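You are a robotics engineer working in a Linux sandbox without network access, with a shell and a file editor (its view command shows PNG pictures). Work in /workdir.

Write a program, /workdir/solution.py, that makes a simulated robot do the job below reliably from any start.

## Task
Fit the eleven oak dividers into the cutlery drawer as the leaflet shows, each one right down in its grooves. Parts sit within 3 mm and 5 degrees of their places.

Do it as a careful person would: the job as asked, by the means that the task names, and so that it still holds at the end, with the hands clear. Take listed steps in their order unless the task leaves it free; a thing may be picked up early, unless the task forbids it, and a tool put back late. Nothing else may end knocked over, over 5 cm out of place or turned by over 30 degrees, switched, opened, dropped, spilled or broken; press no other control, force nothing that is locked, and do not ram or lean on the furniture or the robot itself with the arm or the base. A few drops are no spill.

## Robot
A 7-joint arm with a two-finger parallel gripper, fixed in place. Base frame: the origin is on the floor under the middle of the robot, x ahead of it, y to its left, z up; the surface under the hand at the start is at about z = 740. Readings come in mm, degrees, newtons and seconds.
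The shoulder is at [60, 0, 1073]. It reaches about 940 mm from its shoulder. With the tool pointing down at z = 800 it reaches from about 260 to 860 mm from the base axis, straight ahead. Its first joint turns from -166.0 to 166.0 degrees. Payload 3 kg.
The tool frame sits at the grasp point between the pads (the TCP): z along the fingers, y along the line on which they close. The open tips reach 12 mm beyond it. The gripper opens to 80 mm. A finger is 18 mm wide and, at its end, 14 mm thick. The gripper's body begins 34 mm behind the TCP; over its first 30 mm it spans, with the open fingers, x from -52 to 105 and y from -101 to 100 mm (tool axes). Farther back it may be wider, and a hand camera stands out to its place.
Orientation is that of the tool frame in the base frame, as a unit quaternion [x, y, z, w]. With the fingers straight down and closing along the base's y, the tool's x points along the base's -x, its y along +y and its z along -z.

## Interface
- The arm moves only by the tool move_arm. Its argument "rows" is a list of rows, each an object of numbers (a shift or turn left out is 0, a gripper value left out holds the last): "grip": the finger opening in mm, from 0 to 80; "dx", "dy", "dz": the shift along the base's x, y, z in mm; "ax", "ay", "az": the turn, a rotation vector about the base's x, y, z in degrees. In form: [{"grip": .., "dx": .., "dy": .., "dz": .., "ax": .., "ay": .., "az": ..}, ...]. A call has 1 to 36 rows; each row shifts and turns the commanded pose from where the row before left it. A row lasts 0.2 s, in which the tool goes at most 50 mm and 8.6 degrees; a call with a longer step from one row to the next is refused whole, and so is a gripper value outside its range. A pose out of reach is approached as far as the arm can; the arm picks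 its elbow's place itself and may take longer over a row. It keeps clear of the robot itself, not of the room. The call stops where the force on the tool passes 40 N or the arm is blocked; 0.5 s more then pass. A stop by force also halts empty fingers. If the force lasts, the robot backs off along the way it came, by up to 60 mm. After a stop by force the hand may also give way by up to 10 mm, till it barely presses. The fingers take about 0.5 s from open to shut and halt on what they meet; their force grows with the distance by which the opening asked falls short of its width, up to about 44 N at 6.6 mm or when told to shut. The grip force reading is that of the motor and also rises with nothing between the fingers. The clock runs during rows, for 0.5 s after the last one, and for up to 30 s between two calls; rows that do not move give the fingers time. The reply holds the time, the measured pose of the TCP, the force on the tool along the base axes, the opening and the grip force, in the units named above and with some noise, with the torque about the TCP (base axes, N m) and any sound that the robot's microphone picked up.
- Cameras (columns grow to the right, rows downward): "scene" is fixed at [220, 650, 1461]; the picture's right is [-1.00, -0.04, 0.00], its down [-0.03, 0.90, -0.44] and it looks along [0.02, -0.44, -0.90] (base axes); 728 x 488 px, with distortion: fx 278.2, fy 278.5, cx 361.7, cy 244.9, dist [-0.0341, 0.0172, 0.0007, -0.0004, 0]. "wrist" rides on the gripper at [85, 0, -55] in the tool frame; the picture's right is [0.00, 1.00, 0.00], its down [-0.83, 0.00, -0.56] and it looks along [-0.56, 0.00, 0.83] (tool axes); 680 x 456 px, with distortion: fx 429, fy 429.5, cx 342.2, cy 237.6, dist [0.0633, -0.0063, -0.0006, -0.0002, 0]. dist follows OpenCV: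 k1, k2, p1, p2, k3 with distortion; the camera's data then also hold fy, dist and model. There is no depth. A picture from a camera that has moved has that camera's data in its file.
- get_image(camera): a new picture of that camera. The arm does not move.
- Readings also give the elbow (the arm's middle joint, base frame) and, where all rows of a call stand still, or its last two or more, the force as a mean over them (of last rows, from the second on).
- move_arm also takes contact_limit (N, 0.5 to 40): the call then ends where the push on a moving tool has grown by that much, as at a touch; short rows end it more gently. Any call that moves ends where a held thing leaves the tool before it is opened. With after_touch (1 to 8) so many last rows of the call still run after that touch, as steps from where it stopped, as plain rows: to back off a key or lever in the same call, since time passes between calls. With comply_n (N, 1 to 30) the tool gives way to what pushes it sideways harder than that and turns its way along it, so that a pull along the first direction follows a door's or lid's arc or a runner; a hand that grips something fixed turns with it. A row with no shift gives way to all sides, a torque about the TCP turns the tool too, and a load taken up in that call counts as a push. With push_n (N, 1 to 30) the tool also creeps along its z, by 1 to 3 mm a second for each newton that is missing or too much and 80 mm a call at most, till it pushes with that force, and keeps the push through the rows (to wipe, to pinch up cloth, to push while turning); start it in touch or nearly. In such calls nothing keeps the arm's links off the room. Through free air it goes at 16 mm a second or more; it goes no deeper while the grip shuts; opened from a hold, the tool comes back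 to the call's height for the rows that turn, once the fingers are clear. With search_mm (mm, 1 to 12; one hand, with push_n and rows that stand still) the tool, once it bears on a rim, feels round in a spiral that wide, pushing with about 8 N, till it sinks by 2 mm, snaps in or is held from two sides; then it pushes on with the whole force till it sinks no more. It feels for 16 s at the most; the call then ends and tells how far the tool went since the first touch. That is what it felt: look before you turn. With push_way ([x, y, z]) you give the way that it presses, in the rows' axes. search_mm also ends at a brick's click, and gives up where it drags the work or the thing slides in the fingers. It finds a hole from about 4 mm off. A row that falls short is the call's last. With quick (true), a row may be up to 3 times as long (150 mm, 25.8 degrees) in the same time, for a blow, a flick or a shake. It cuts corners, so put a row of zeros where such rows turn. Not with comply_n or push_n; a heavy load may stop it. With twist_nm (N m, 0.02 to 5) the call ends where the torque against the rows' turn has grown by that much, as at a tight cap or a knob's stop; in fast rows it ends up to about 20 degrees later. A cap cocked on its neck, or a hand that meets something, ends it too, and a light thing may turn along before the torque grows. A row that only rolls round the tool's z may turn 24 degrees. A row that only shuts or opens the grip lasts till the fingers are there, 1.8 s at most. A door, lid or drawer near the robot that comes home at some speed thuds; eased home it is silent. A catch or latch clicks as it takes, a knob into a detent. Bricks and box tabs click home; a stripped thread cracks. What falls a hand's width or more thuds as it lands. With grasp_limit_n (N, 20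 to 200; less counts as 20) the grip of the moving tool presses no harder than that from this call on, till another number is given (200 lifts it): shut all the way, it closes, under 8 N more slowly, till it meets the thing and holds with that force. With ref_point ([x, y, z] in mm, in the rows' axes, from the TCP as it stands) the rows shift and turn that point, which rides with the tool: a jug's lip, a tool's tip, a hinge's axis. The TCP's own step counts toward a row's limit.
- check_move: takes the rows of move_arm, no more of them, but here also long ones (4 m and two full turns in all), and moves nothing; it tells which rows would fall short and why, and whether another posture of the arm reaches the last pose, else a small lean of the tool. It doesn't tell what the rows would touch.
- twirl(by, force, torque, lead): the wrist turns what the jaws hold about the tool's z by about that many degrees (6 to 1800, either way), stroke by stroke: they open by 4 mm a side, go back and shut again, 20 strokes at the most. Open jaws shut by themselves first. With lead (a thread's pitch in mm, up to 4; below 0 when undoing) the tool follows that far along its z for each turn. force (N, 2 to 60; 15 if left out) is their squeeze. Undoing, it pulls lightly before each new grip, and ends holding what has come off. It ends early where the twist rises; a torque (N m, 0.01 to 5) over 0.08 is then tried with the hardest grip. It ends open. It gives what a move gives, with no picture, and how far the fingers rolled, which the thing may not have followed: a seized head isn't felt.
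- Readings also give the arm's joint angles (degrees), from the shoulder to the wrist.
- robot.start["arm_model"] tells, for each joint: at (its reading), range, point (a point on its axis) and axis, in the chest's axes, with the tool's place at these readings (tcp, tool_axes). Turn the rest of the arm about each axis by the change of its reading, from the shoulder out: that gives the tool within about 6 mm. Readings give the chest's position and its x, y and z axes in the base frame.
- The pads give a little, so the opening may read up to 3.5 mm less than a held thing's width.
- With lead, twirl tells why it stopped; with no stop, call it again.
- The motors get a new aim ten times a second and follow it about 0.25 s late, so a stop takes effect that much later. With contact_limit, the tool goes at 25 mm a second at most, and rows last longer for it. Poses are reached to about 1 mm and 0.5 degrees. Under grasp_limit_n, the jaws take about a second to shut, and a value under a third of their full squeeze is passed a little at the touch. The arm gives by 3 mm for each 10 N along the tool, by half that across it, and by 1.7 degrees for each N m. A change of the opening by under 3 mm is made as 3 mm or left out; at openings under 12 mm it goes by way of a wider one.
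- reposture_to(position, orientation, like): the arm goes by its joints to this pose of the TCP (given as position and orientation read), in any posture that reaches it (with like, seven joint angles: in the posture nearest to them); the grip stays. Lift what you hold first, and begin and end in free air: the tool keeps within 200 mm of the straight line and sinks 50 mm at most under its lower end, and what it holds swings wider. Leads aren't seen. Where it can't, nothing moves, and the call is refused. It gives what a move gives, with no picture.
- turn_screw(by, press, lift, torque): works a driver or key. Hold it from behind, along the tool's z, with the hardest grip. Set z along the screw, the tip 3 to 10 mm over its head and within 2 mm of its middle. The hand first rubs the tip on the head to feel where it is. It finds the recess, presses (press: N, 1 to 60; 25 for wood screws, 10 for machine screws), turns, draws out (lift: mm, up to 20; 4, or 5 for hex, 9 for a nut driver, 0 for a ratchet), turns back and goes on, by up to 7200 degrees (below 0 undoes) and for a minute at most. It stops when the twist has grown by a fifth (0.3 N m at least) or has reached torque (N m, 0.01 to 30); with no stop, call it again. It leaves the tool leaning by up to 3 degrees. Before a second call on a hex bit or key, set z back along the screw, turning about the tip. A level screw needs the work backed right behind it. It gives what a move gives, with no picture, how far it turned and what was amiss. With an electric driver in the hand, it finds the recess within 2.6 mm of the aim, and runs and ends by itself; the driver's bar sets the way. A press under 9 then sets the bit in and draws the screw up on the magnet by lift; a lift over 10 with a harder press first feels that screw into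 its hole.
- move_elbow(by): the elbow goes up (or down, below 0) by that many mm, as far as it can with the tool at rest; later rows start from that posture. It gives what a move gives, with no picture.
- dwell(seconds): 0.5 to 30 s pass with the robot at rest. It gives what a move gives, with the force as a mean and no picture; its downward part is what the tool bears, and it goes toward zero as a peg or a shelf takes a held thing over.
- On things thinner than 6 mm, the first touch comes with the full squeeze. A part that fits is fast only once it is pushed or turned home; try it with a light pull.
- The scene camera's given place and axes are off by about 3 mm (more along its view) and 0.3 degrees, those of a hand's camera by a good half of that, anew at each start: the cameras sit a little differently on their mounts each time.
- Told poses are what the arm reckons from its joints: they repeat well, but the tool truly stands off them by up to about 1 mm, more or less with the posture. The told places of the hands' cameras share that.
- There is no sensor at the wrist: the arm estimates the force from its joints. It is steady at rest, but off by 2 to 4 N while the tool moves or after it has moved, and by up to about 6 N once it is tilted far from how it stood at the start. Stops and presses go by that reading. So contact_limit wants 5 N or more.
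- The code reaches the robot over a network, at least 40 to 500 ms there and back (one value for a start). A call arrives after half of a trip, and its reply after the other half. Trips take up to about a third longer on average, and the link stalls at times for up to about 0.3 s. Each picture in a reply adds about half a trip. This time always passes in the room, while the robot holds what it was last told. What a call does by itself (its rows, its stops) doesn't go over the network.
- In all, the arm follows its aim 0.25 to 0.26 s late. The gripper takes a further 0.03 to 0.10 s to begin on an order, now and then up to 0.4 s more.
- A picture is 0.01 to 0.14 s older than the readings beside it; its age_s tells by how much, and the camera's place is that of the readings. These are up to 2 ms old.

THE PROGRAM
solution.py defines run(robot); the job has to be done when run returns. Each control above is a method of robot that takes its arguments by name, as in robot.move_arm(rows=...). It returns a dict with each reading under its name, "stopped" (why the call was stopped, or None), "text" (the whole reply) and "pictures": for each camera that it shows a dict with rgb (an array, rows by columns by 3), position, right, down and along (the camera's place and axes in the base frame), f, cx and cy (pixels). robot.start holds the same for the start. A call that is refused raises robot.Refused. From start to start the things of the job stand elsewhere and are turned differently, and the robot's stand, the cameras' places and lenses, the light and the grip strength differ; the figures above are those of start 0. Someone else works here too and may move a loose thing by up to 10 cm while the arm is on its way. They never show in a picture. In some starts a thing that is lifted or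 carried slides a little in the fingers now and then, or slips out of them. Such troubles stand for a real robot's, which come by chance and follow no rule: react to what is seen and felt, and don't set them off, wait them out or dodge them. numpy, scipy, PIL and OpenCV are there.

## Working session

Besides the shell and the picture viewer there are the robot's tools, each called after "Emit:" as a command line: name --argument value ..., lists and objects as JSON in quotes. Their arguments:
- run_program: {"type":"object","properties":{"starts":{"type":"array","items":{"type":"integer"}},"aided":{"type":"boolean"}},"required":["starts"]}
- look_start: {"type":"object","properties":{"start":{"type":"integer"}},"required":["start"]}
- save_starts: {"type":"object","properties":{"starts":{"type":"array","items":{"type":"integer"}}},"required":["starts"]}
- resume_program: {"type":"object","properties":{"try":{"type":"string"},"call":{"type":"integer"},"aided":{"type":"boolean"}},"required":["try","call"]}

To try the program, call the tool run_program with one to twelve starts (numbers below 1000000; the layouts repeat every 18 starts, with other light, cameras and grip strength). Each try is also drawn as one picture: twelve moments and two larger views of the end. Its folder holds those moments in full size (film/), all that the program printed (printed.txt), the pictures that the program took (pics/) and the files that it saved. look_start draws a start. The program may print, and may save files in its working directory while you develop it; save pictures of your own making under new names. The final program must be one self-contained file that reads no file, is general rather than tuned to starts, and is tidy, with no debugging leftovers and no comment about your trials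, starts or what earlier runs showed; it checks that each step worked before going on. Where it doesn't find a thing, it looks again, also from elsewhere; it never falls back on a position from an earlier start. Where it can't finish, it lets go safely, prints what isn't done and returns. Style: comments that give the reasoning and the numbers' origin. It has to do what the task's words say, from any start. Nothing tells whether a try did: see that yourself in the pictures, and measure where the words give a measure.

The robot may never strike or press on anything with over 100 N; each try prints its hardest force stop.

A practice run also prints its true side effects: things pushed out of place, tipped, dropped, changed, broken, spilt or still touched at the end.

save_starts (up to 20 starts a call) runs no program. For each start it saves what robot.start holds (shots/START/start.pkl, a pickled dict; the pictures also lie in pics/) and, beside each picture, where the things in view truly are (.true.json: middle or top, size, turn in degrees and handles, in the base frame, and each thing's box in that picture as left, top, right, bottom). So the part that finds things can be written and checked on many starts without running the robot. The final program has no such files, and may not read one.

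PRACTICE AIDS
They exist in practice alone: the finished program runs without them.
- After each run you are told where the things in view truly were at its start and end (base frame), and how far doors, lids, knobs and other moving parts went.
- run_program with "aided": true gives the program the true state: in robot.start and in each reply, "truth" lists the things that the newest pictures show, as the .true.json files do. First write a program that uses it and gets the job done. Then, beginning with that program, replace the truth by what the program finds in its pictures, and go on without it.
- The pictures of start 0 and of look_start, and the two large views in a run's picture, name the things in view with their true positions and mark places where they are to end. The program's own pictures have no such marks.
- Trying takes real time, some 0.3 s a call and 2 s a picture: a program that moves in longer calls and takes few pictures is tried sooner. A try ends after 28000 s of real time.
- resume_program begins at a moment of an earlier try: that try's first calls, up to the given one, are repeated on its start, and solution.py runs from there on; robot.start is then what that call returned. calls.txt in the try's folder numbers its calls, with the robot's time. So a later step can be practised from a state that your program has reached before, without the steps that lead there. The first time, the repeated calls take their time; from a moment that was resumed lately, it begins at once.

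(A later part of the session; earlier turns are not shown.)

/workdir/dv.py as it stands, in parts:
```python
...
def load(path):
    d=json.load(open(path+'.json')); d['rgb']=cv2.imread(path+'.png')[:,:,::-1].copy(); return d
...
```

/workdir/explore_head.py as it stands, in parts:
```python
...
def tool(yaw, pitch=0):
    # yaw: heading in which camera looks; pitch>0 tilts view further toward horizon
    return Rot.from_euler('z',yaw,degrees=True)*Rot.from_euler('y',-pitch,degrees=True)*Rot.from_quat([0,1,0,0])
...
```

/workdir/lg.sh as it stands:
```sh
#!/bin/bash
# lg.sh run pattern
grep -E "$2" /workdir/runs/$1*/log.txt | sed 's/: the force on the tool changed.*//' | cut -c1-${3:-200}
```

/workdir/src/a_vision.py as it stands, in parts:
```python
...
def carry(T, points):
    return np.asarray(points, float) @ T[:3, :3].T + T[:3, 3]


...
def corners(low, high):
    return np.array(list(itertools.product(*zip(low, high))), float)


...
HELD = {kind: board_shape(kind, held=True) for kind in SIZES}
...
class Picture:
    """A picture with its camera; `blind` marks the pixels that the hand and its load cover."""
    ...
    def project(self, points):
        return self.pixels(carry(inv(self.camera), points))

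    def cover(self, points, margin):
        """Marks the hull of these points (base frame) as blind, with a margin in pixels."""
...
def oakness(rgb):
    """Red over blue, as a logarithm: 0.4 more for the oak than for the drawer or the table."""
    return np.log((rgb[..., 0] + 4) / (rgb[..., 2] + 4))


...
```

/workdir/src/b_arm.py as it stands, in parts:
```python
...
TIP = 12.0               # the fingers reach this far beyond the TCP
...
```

```bash
cd /workdir; ls runs; ./lg.sh 011 '==|  at |held|follow|prior|calib|stopped|confirm' 190 | head -120
```

```text
002_start9
003_start7
004_start7
005_start7
006_start7
007_start7
008_start1
008_start11
008_start15
008_start16
008_start8
008_start9
009_start7
010_start7
011_start7
 confirm drawer [414.64 406.43 805.64 0.00 0.00 -38.01] 0.97 (0.99 566) (0.93 432) 0.91
calib [0.89 0.43 -0.38 -0.15 -0.08 0.22 -0.41 0.89 1.40 -0.24] [0.21 0.15 0.11 0.02 0.03 0.03 0.07 0.05 0.11 0.04] 0.95 (([-0.04 -0.01 -0.18 -0.00] 0.97) ([-0.30 -0.07 0.15 -0.02] 0.98) ([0.
 confirm stand of crosswise boards [139.93 704.33 795.00 0.00 0.00 30.58] 0.99 (0.99 662) (0.96 90) 1.00
 confirm stand of lengthwise boards [676.79 124.65 794.85 0.00 0.00 66.23] 0.99 (0.99 780) (1.00 36) 1.00
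== end liner
 follow stand of crosswise boards [0.08 0.05 -0.20 0.03] err [0.10 0.04 0.10 0.02] sup 0.98 (0.99 574) (0.91 68)
 prior [-41.48 0.24 -1.28 0.12 -0.01 -0.23]
  held [-8.54 -0.53 3.95 -0.00 0.49 0.07] grip [-32.89 0.57 -5.51 0.00 -0.50 -0.07] sup (0.86 96) (0.80 10) err [0.06 0.06 0.48 0.20 0.57 0.08]
 follow drawer [-0.08 0.33 0.57 -0.01] err [0.11 0.15 0.14 0.05] sup 0.98 (0.99 143) (0.96 71)
   at above along -1.72 across [-0.29 -1.48] depth [-3.77 -8.35] F [0.33 -0.39 0.50] M [-0.02 0.02 0.07]
   at dip along -1.09 across [-0.85 -2.05] depth [1.53 -3.05] F [-0.79 -0.52 0.80] M [0.02 0.26 0.04]
   at along along 0.60 across [-0.85 -2.11] depth [1.74 -3.23] F [-5.31 0.37 2.30] M [-0.02 0.22 -0.10]
   at level along 0.61 across [-0.86 -0.19] depth [1.78 2.44] F [-2.73 -0.39 1.50] M [0.02 0.17 -0.06]
   at across along 0.55 across [1.95 0.57] depth [1.54 1.87] F [-0.48 -3.19 1.90] M [0.01 0.11 -0.25]
   at upright along 1.16 across [2.12 0.98] depth [2.90 4.50] F [-0.66 -1.00 3.10] M [-0.01 0.41 -0.08]
   at in along 0.93 across [1.10 -0.05] depth [7.19 9.77] F [-2.17 -0.33 5.80] M [-0.07 0.34 0.03]
  held [0.89 -0.18 -4.73 0.31 5.82 -0.39] grip [-42.51 0.41 -0.87 -0.35 -5.82 0.43] sup (0.91 80) (0.90 20) err [0.07 0.08 0.18 0.08 0.12 0.08]
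   at down along 0.04 across [0.86 -0.27] depth [12.56 13.46] F [-2.51 -1.08 6.30] M [0.07 0.16 0.07]
  held [1.34 0.03 -6.94 0.55 9.92 -0.16] grip [-43.15 0.36 -1.81 -0.59 -9.93 0.26] sup (0.94 63) (0.40 10) err [0.08 0.11 0.29 0.06 0.23 0.10]
== end liner
 follow stand of crosswise boards [-0.25 -0.07 -0.12 -0.04] err [0.12 0.04 0.15 0.03] sup 0.98 (0.98 404) (1.00 53)
 prior [-42.00 -0.14 -1.64 0.20 0.06 0.12]
  held [0.93 -0.34 0.32 0.42 -0.68 -0.17] grip [-42.95 0.20 -1.45 -0.41 0.73 0.17] sup (0.96 82) (0.50 20) err [0.06 0.08 0.27 0.07 0.15 0.09]
 follow drawer [-1.20 -0.32 0.40 0.05] err [0.21 0.19 0.15 0.07] sup 0.93 (0.93 134) (0.86 7)
   at above along -0.76 across [-1.62 -3.92] depth [-4.77 -8.97] F [0.98 0.12 0.70] M [0.08 -0.22 0.10]
   at dip along -0.41 across [-2.01 -4.31] depth [1.13 -3.07] F [-1.34 1.69 1.50] M [0.02 0.09 0.10]
   at along along 1.21 across [-1.51 -3.87] depth [1.14 -3.45] F [-3.06 1.77 2.40] M [-0.01 -0.03 0.04]
   at level along 2.54 across [-1.44 -1.83] depth [0.95 2.19] F [-0.14 -0.02 0.90] M [0.23 0.00 0.10]
   at across along 1.05 across [0.76 0.62] depth [1.24 1.56] F [0.27 -0.47 -0.10] M [0.11 -0.18 0.14]
   at upright along 0.08 across [0.97 1.60] depth [2.41 3.18] F [-2.42 -0.64 3.60] M [-0.21 0.10 -0.01]
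   at in along -1.39 across [0.10 1.13] depth [5.41 6.18] F [-6.08 0.84 8.00] M [-0.15 0.14 -0.10]
  held [1.17 -0.10 -2.31 0.07 2.73 -0.31] grip [-43.15 0.20 -1.39 -0.09 -2.67 0.32] sup (1.00 75) (0.50 20) err [0.06 0.08 0.25 0.07 0.16 0.08]
  mv 9 e [1.95 2.83 25.53 0.05 -0.04 0.16] F [-0.40 0.10 2.90] M (0.08 -0.09 0.02) w 11.50 j7 -32.20 t 140.60 stopped in row 5
   at down along -2.96 across [0.42 1.05] depth [9.40 9.18] F [0.17 0.38 2.90] M [-0.02 -0.12 0.02]
  held [1.26 -0.10 -4.66 0.12 6.00 -0.33] grip [-43.34 0.19 -1.52 -0.15 -5.94 0.34] sup (1.00 70) (0.70 20) err [0.08 0.09 0.18 0.07 0.12 0.09]
== grooved divider
 follow stand of crosswise boards [0.25 0.10 -0.01 0.03] err [0.13 0.04 0.15 0.04] sup 1.00 (1.00 307) (1.00 48)
 prior [-41.19 0.04 -4.26 -0.25 -0.04 -0.10]
  held [1.22 -0.28 -1.06 0.46 0.04 -0.03] grip [-42.41 0.23 -3.22 -0.46 -0.08 0.03] sup (0.97 78) (0.00 20) err [0.09 0.08 0.25 0.06 0.21 0.08]
 follow drawer [0.36 -0.05 0.26 -0.07] err [0.20 0.05 0.11 0.02] sup 0.58 (0.90 246) (0.10 164)
  held [1.07 -0.29 0.06 0.25 -0.70 -0.05] grip [-42.32 0.23 -3.80 -0.25 0.66 0.05] sup (0.97 78) (0.15 20) err [0.06 0.08 0.23 0.07 0.16 0.08]
 confirm drawer [413.99 408.03 807.20 0.00 0.00 -38.25] 0.63 (0.89 468) (0.46 740) 0.86
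  held [1.24 -0.31 -1.11 0.41 0.08 -0.07] grip [-42.43 0.23 -3.21 -0.41 -0.13 0.07] sup (0.97 78) (0.15 20) err [0.07 0.08 0.24 0.06 0.18 0.08]
 follow drawer [-0.17 0.05 0.36 -0.00] err [0.19 0.05 0.11 0.02] sup 0.60 (0.92 247) (0.11 160)
  held [1.05 -0.33 0.02 0.21 -0.68 -0.10] grip [-42.29 0.25 -3.78 -0.21 0.63 0.10] sup (0.97 78) (0.30 20) err [0.05 0.08 0.24 0.07 0.16 0.08]
 confirm drawer [414.04 407.91 807.05 0.00 0.00 -38.24] 0.63 (0.89 451) (0.47 740) 0.85
  held [1.23 -0.30 -1.06 0.39 0.05 -0.08] grip [-42.42 0.21 -3.24 -0.39 -0.10 0.08] sup (0.97 78) (0.15 20) err [0.07 0.07 0.23 0.06 0.18 0.07]
 follow drawer [-0.13 -0.01 0.25 0.00] err [0.19 0.05 0.11 0.02] sup 0.58 (0.91 245) (0.09 164)
  held [1.05 -0.35 0.03 0.19 -0.69 -0.12] grip [-42.29 0.24 -3.78 -0.18 0.65 0.12] sup (0.97 78) (0.40 20) err [0.05 0.08 0.23 0.07 0.15 0.08]
 confirm drawer [414.21 407.89 806.98 0.00 0.00 -38.23] 0.62 (0.88 441) (0.46 736) 0.84
   at above along -1.62 across [-2.24 -3.66] depth [-4.11 -9.14] F [-0.89 1.46 0.80] M [0.00 0.14 0.15]
   at dip along -1.33 across [-1.41 -2.79] depth [2.55 -2.28] F [0.55 0.21 2.90] M [0.14 -0.08 0.17]
   at along along 0.48 across [-1.15 -2.68] depth [2.55 -3.26] F [-1.31 -0.37 -0.80] M [0.03 -0.33 0.22]
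   at level along 0.47 across [-1.40 -1.10] depth [2.18 1.41] F [-1.44 3.18 -0.10] M [-0.14 -0.23 0.11]
   at across along 0.46 across [0.06 0.32] depth [2.42 1.45] F [-1.68 -0.84 0.00] M [-0.26 -0.24 0.12]
   at upright along 0.78 across [0.76 1.47] depth [4.86 4.04] F [0.45 0.41 -0.10] M [-0.19 -0.05 -0.08]
   at in along 0.48 across [-0.27 0.44] depth [10.56 9.74] F [1.27 1.93 1.70] M [-0.20 -0.00 -0.07]
  held [1.30 0.31 0.50 -0.44 -1.10 -0.06] grip [-42.58 -0.03 -3.94 0.44 1.06 0.07] sup (1.00 74) (0.50 20) err [0.10 0.09 0.21 0.11 0.18 0.09]
   at down along 0.14 across [-0.35 -0.03] depth [55.75 55.34] F [-0.89 1.46 8.10] M [-0.13 0.19 0.05]
  held [3.32 0.16 -6.25 -0.01 1.44 -0.23] grip [-44.55 -0.04 0.87 0.00 -1.48 0.23] sup (0.96 78) (0.50 20) err [0.18 0.10 0.73 0.20 0.80 0.11]
== three-slot divider
 follow stand of crosswise boards [0.12 0.05 0.00 -0.02] err [0.16 0.06 0.15 0.04] sup 1.00 (1.00 234) (0.98 45)
 prior [-41.36 -0.30 -4.19 -0.09 -0.14 -0.06]
  held [0.80 -0.44 -1.42 0.55 0.27 -0.14] grip [-42.14 0.31 -2.97 -0.55 -0.41 0.14] sup (1.00 76) (0.45 22) err [0.06 0.08 0.22 0.06 0.16 0.08]
 follow drawer [0.19 0.26 0.43 -0.02] err [0.07 0.06 0.11 0.03] sup 0.55 (0.88 225) (0.35 377)
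  held [0.16 -0.47 0.93 0.32 -1.02 -0.22] grip [-41.60 0.29 -4.38 -0.31 0.89 0.21] sup (1.00 76) (0.50 22) err [0.06 0.09 0.18 0.08 0.16 0.09]
 confirm drawer [414.10 407.82 807.13 0.00 0.00 -38.27] 0.63 (0.90 477) (0.45 736) 0.78
  held [0.80 -0.42 -1.37 0.45 0.27 -0.15] grip [-42.15 0.28 -3.02 -0.45 -0.41 0.15] sup (1.00 76) (0.55 22) err [0.06 0.08 0.19 0.06 0.15 0.08]
 follow drawer [-0.08 0.09 0.35 0.01] err [0.07 0.06 0.11 0.02] sup 0.55 (0.95 225) (0.31 375)
  held [0.12 -0.46 0.52 0.35 -0.69 -0.22] grip [-41.54 0.27 -4.21 -0.34 0.55 0.21] sup (1.00 76) (0.55 22) err [0.06 0.09 0.21 0.08 0.16 0.09]
 confirm drawer [414.26 407.95 807.14 0.00 0.00 -38.24] 0.64 (0.90 491) (0.46 738) 0.79
  held [0.82 -0.44 -1.52 0.43 0.33 -0.17] grip [-42.16 0.29 -2.91 -0.43 -0.47 0.17] sup (1.00 76) (0.50 22) err [0.06 0.08 0.19 0.06 0.15 0.08]
 follow drawer [0.15 -0.11 0.40 -0.02] err [0.07 0.06 0.11 0.03] sup 0.53 (0.90 225) (0.31 376)
  held [0.07 -0.50 0.65 0.33 -0.74 -0.26] grip [-41.49 0.29 -4.30 -0.32 0.60 0.25] sup (1.00 76) (0.50 22) err [0.06 0.09 0.21 0.08 0.16 0.09]
 confirm drawer [414.07 407.81 806.97 0.00 0.00 -38.25] 0.63 (0.90 491) (0.45 738) 0.79
   at above along -2.20 across [-1.37 -2.68] depth [-4.45 -8.76] F [0.91 -0.46 0.70] M [0.22 -0.10 0.18]
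   at dip along -1.73 across [-1.45 -2.76] depth [1.85 -2.46] F [-0.29 1.25 -0.10] M [0.05 0.02 0.08]
   at along along -0.41 across [-1.54 -2.40] depth [1.72 -3.47] F [-2.11 0.39 0.90] M [0.15 -0.19 0.10]
   at level along -0.16 across [-1.35 0.41] depth [1.57 1.16] F [-3.75 0.41 0.70] M [0.04 -0.29 0.08]
   at across along 0.10 across [-0.22 0.54] depth [2.04 1.67] F [-1.19 -1.35 1.80] M [-0.16 -0.42 0.10]
   at upright along 0.03 across [0.97 1.73] depth [4.38 3.52] F [0.71 -1.20 2.50] M [-0.17 0.01 0.11]
   at in along -0.08 across [0.58 1.34] depth [9.90 9.25] F [0.71 0.58 1.90] M [-0.01 -0.10 0.22]
  held [0.74 0.13 -2.56 -0.37 0.70 -0.24] grip [-42.08 0.15 -2.14 0.37 -0.84 0.23] sup (0.97 76) (0.48 23) err [0.06 0.08 0.29 0.08 0.17 0.08]
   at down along -0.33 across [-0.05 0.72] depth [55.97 56.50] F [1.59 0.40 6.90] M [0.02 0.32 0.14]
  held [2.92 0.75 -1.03 0.01 -1.35 -0.03] grip [-44.34 -0.33 -2.11 -0.00 1.21 0.03] sup (0.92 75) (0.62 24) err [0.12 0.11 0.18 0.20 0.30 0.12]
== three-slot divider
 follow stand of crosswise boards [-0.15 -0.12 -0.13 -0.02] err [0.32 0.06 0.44 0.05] sup 1.00 (1.00 120) (1.00 24)
 prior [-40.80 0.29 -3.57 -0.24 -0.13 0.34]
  held [0.80 -0.72 -0.16 0.06 -0.66 -0.44] grip [-41.64 0.40 -2.94 -0.05 0.53 0.44] sup (0.92 78) (0.45 22) err [0.06 0.08 0.20 0.06 0.14 0.09]
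 follow drawer [-0.51 0.49 -0.12 -0.06] err [0.06 0.07 0.10 0.03] sup 0.68 (0.83 202) (0.61 442)
   at above along -1.70 across [-0.56 -1.50] depth [-4.49 -8.05] F [1.72 -0.08 0.70] M [-0.00 -0.28 0.08]
   at dip along -1.62 across [-0.79 -1.64] depth [1.02 -1.96] F [1.21 0.57 2.50] M [-0.09 -0.14 0.30]
   at along along 0.64 across [-0.33 -1.32] depth [1.25 -2.51] F [-1.70 -0.70 2.50] M [0.10 -0.05 0.21]
   at level along 0.84 across [-0.50 -0.23] depth [0.96 2.34] F [-2.06 -0.67 3.00] M [-0.08 -0.10 0.08]
   at across along 0.73 across [-0.28 0.17] depth [1.14 2.34] F [0.92 -4.80 4.70] M [-0.32 -0.15 0.20]
   at upright along 0.25 across [0.94 0.93] depth [2.38 4.22] F [0.69 -3.48 4.50] M [-0.21 0.25 -0.01]
   at in along -1.87 across [-0.13 -0.14] depth [6.37 6.64] F [-4.53 -2.03 6.90] M [-0.07 0.33 0.02]
  held [1.54 0.39 -4.92 -0.20 4.89 -0.13] grip [-42.30 0.25 -2.27 0.19 -5.01 0.12] sup (0.96 71) (0.86 22) err [0.06 0.08 0.18 0.07 0.09 0.08]
  mv 14 e [2.56 2.07 43.48 -0.00 -0.38 -0.00] F [-0.70 0.50 1.20] M (-0.03 -0.06 0.04) w 9.50 j7 -16.40 t 304.80 stopped in row 4
   at down along -2.90 across [-0.52 -0.53] depth [8.83 7.92] F [0.04 0.86 1.20] M [-0.07 -0.01 0.04]
  held [1.83 0.39 -6.79 -0.14 6.92 -0.06] grip [-42.70 0.29 -1.94 0.14 -7.05 0.04] sup (0.96 68) (0.73 22) err [0.08 0.10 0.21 0.08 0.12 0.09]
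== two-slot divider
 follow stand of lengthwise boards [-0.33 0.01 -0.31 -0.06] err [0.13 0.05 0.09 0.03] sup 0.98 (0.98 658) (0.96 24)
  mv 6 e [1.63 -1.44 7.11 0.65 1.11 -0.16] F [1.70 -0.70 2.50] M (0.05 0.26 -0.03) w 19.50 j7 -51.90 t 316.50 stopped in row 7
 follow stand of lengthwise boards [0.09 -0.30 -0.13 0.01] err [0.14 0.05 0.09 0.03] sup 0.98 (0.98 655) (0.96 24)
  mv 6 e [0.90 -0.48 19.88 0.23 0.28 0.10] F [1.10 -1.80 2.90] M (0.34 0.27 -0.06) w 19.50 j7 -50.60 t 322.90 stopped in row 4
 follow stand of lengthwise boards [-0.05 0.20 -0.35 -0.00] err [0.15 0.05 0.09 0.03] sup 0.98 (0.99 660) (0.92 24)
  mv 6 e [0.74 -0.01 20.70 0.26 0.44 0.21] F [-0.50 -2.30 1.50] M (0.31 0.12 -0.08) w 19.50 j7 -50.10 t 329.30 stopped in row 3
 follow stand of lengthwise boards [0.15 -0.07 -0.10 -0.00] err [0.13 0.05 0.09 0.03] sup 0.98 (0.98 658) (0.96 24)
  mv 6 e [1.30 -0.27 20.53 0.16 0.38 -0.16] F [-0.90 0.10 1.90] M (0.09 0.13 -0.18) w 19.50 j7 -49.30 t 335.70 stopped in row 3
 follow stand of lengthwise boards [-0.12 -0.01 -0.18 -0.00] err [0.12 0.05 0.09 0.03] sup 0.98 (0.98 655) (0.96 24)
  mv 6 e [1.24 -0.41 17.44 0.04 0.57 -0.02] F [-0.10 -1.50 2.00] M (0.20 0.05 -0.08) w 19.50 j7 -48.90 t 342.20 stopped in row 4
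 follow stand of lengthwise boards [-0.01 0.15 -0.30 -0.01] err [0.14 0.05 0.09 0.03] sup 0.98 (0.98 659) (0.96 24)
  mv 6 e [0.86 -0.03 3.18 0.39 0.66 0.16] F [-1.40 -0.20 2.30] M (-0.01 -0.15 -0.04) w 19.50 j7 -48.70 t 349.40 stopped in row 7
```

```bash
cd /workdir && grep -E 'PIC|at in|==' runs/011_start7/log.txt | cut -c1-12 | tr '\n' ' '
```

```text
  PIC 1 dtoo   PIC 2 dtoo   PIC 3 dtoo   PIC 4 dtoo   PIC 5 dtoo   PIC 6 dtoo   PIC 7 dtoo   PIC 8 dtoo   PIC 9 dtoo   PIC 10 dto == end liner   PIC 11 dto   PIC 12 dto   PIC 13 dto    at in alo   PIC 14 dto   PIC 15 dto == end liner   PIC 16 dto   PIC 17 dto   PIC 18 dto    at in alo   PIC 19 dto   PIC 20 dto == grooved d   PIC 21 dto   PIC 22 dto   PIC 23 dto   PIC 24 dto   PIC 25 dto   PIC 26 dto   PIC 27 dto   PIC 28 dto    at in alo   PIC 29 dto   PIC 30 dto == three-slo   PIC 31 dto   PIC 32 dto   PIC 33 dto   PIC 34 dto   PIC 35 dto   PIC 36 dto   PIC 37 dto   PIC 38 dto    at in alo   PIC 39 dto   PIC 40 dto == three-slo   PIC 41 dto   PIC 42 dto   PIC 43 dto    at in alo   PIC 44 dto   PIC 45 dto == two-slot    PIC 46 dto   PIC 47 dto   PIC 48 dto   PIC 49 dto   PIC 50 dto   PIC 51 dto 
```

```bash
cd /workdir && python - <<'E'
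import glob,cv2,numpy as np
F=sorted(glob.glob('runs/011_start7/pics/*wrist.png'))
ims=[]
for n in (14,19,44,29,39,40):
    im=cv2.imread(F[n])[:150,230:460]; im=cv2.resize(im,None,fx=3,fy=3,interpolation=cv2.INTER_CUBIC); im=np.clip(im*1.3,0,255).astype(np.uint8); cv2.putText(im,str(n),(8,28),0,1,(0,255,255),2); ims.append(im)
cv2.imwrite('v/p.jpg',np.vstack([np.hstack(ims[:3]),np.hstack(ims[3:])]))
E
```

```text
(no output)
```

View /workdir/v/p.jpg

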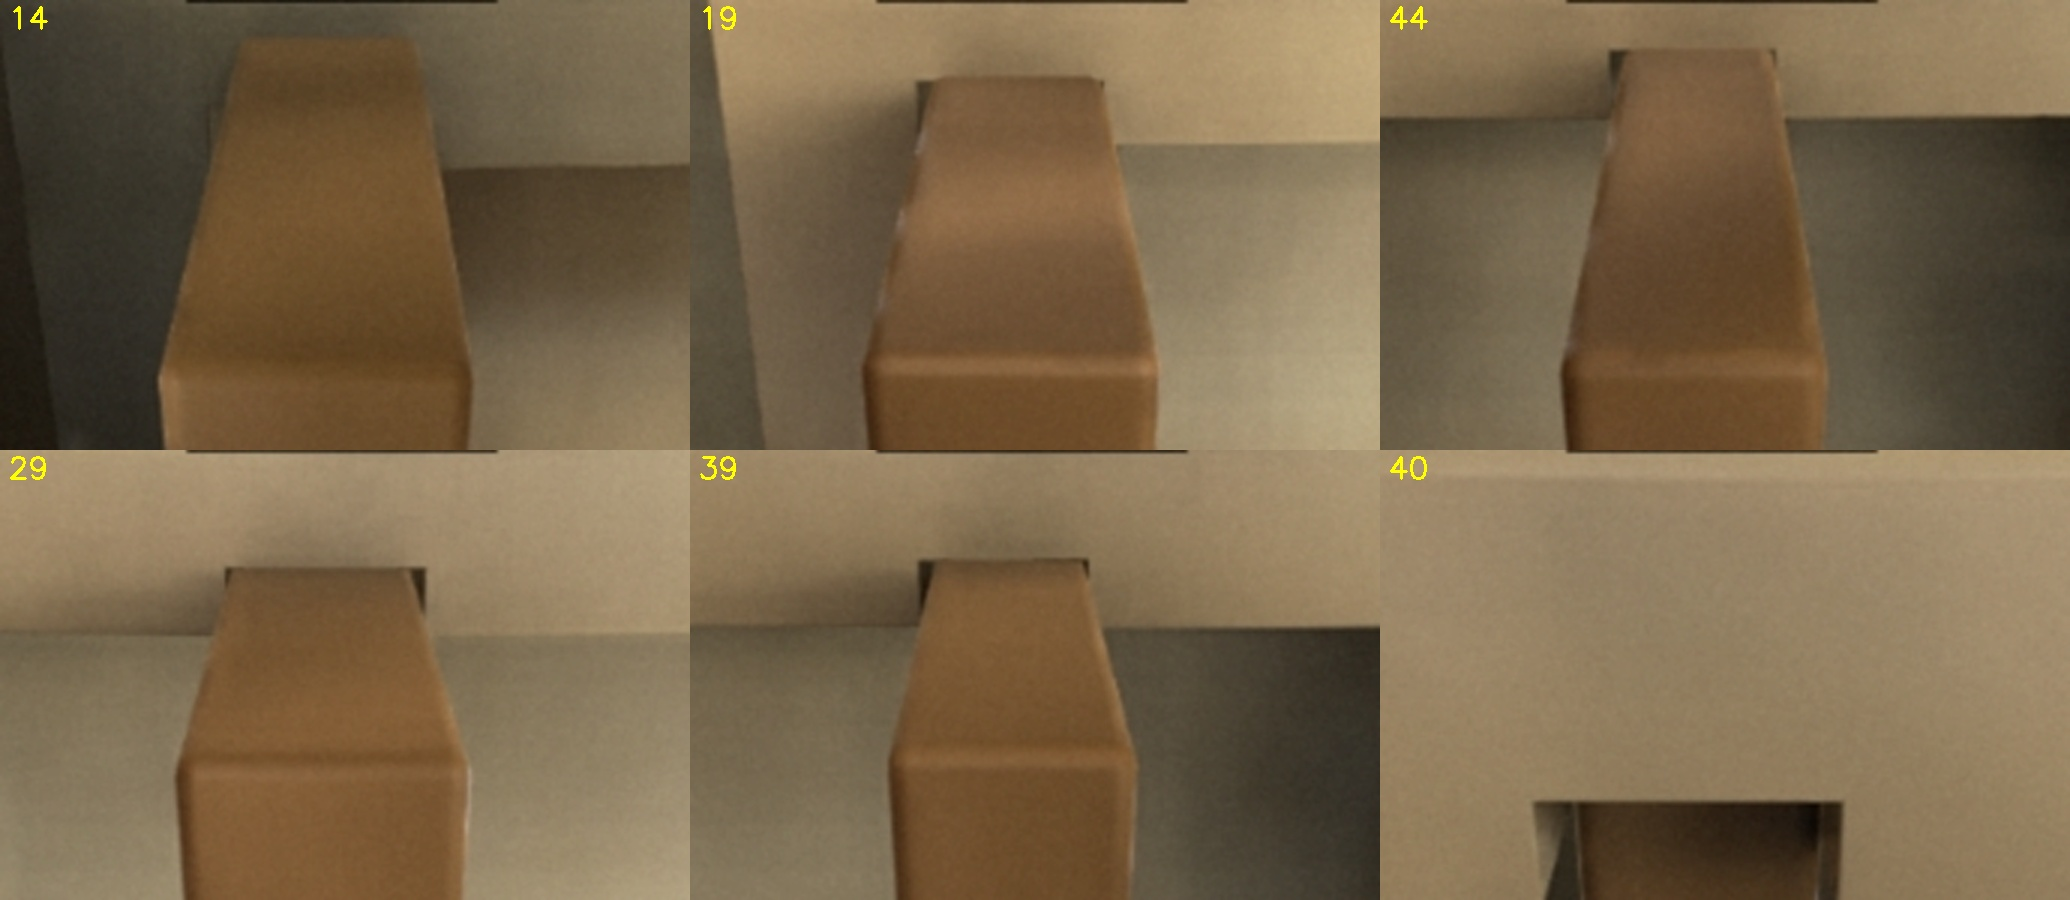

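```bash
cd /workdir && mkdir -p data/011 && cp runs/011_start7/p*.pkl runs/011_start7/log.txt data/011/ && cp -r runs/011_start7/pics data/011/ && cat > rp.py <<'E'
import sys,glob,pickle; sys.path[:0]=['/workdir']
import importlib,solution; from solution import *
def get(run,n):
    d=(glob.glob(f'/workdir/data/{run}*')+glob.glob(f'/workdir/runs/{run}*'))[0]
    s=pickle.load(open(f'{d}/p{n:03d}.pkl','rb')); F=sorted(glob.glob(d+'/pics/*wrist.png'))
    data=dict(s['data'],rgb=cv2.imread(F[n])[:,:,::-1].copy()); p=Picture(data); p.tool=s['tool']; p.camera=s['camera']
    for side in (1,-1):
        for thick, low, high in ((15, -8, TIP), (28, -34, -3)):
            p.cover(carry(p.tool,corners((-10, side*s['width']/2, low), (10, side*(s['width']/2+thick), high))),10)
    return p,s
def draw(p,items,scale=2,box=None):
    im=cv2.resize(p.data['rgb'][:,:,::-1],None,fx=scale,fy=scale,interpolation=cv2.INTER_CUBIC)
    for pts,col in items:
        for u in p.project(pts):
            if u[0]>-500: cv2.circle(im,tuple(np.round((u+.5)*scale-.5).astype(int).tolist()),1,col,-1)
    if box: im=im[box[1]*scale:box[3]*scale,box[0]*scale:box[2]*scale]
    return im
E
python - <<'E'
import sys; sys.path[:0]=['/workdir']
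from rp import *
ims=[];o=[]
for n in (13,18,23,33,43):
    p,s=get('011',n); T=p.tool@s['held']
    ims.append(draw(p,[(carry(T,HELD[s['kind']].points[::2]),(0,255,0))],3,(275,0,410,400)))
    ok=oakness(p.rgb); o.append(cv2.resize(np.clip(ok[:400,275:410]*150,0,255).astype(np.uint8),None,fx=3,fy=3)[...,None].repeat(3,2))
cv2.imwrite('v/p.jpg',np.hstack(ims)); cv2.imwrite('v/q.jpg',np.hstack(o))
E
```

```text
(no output)
```

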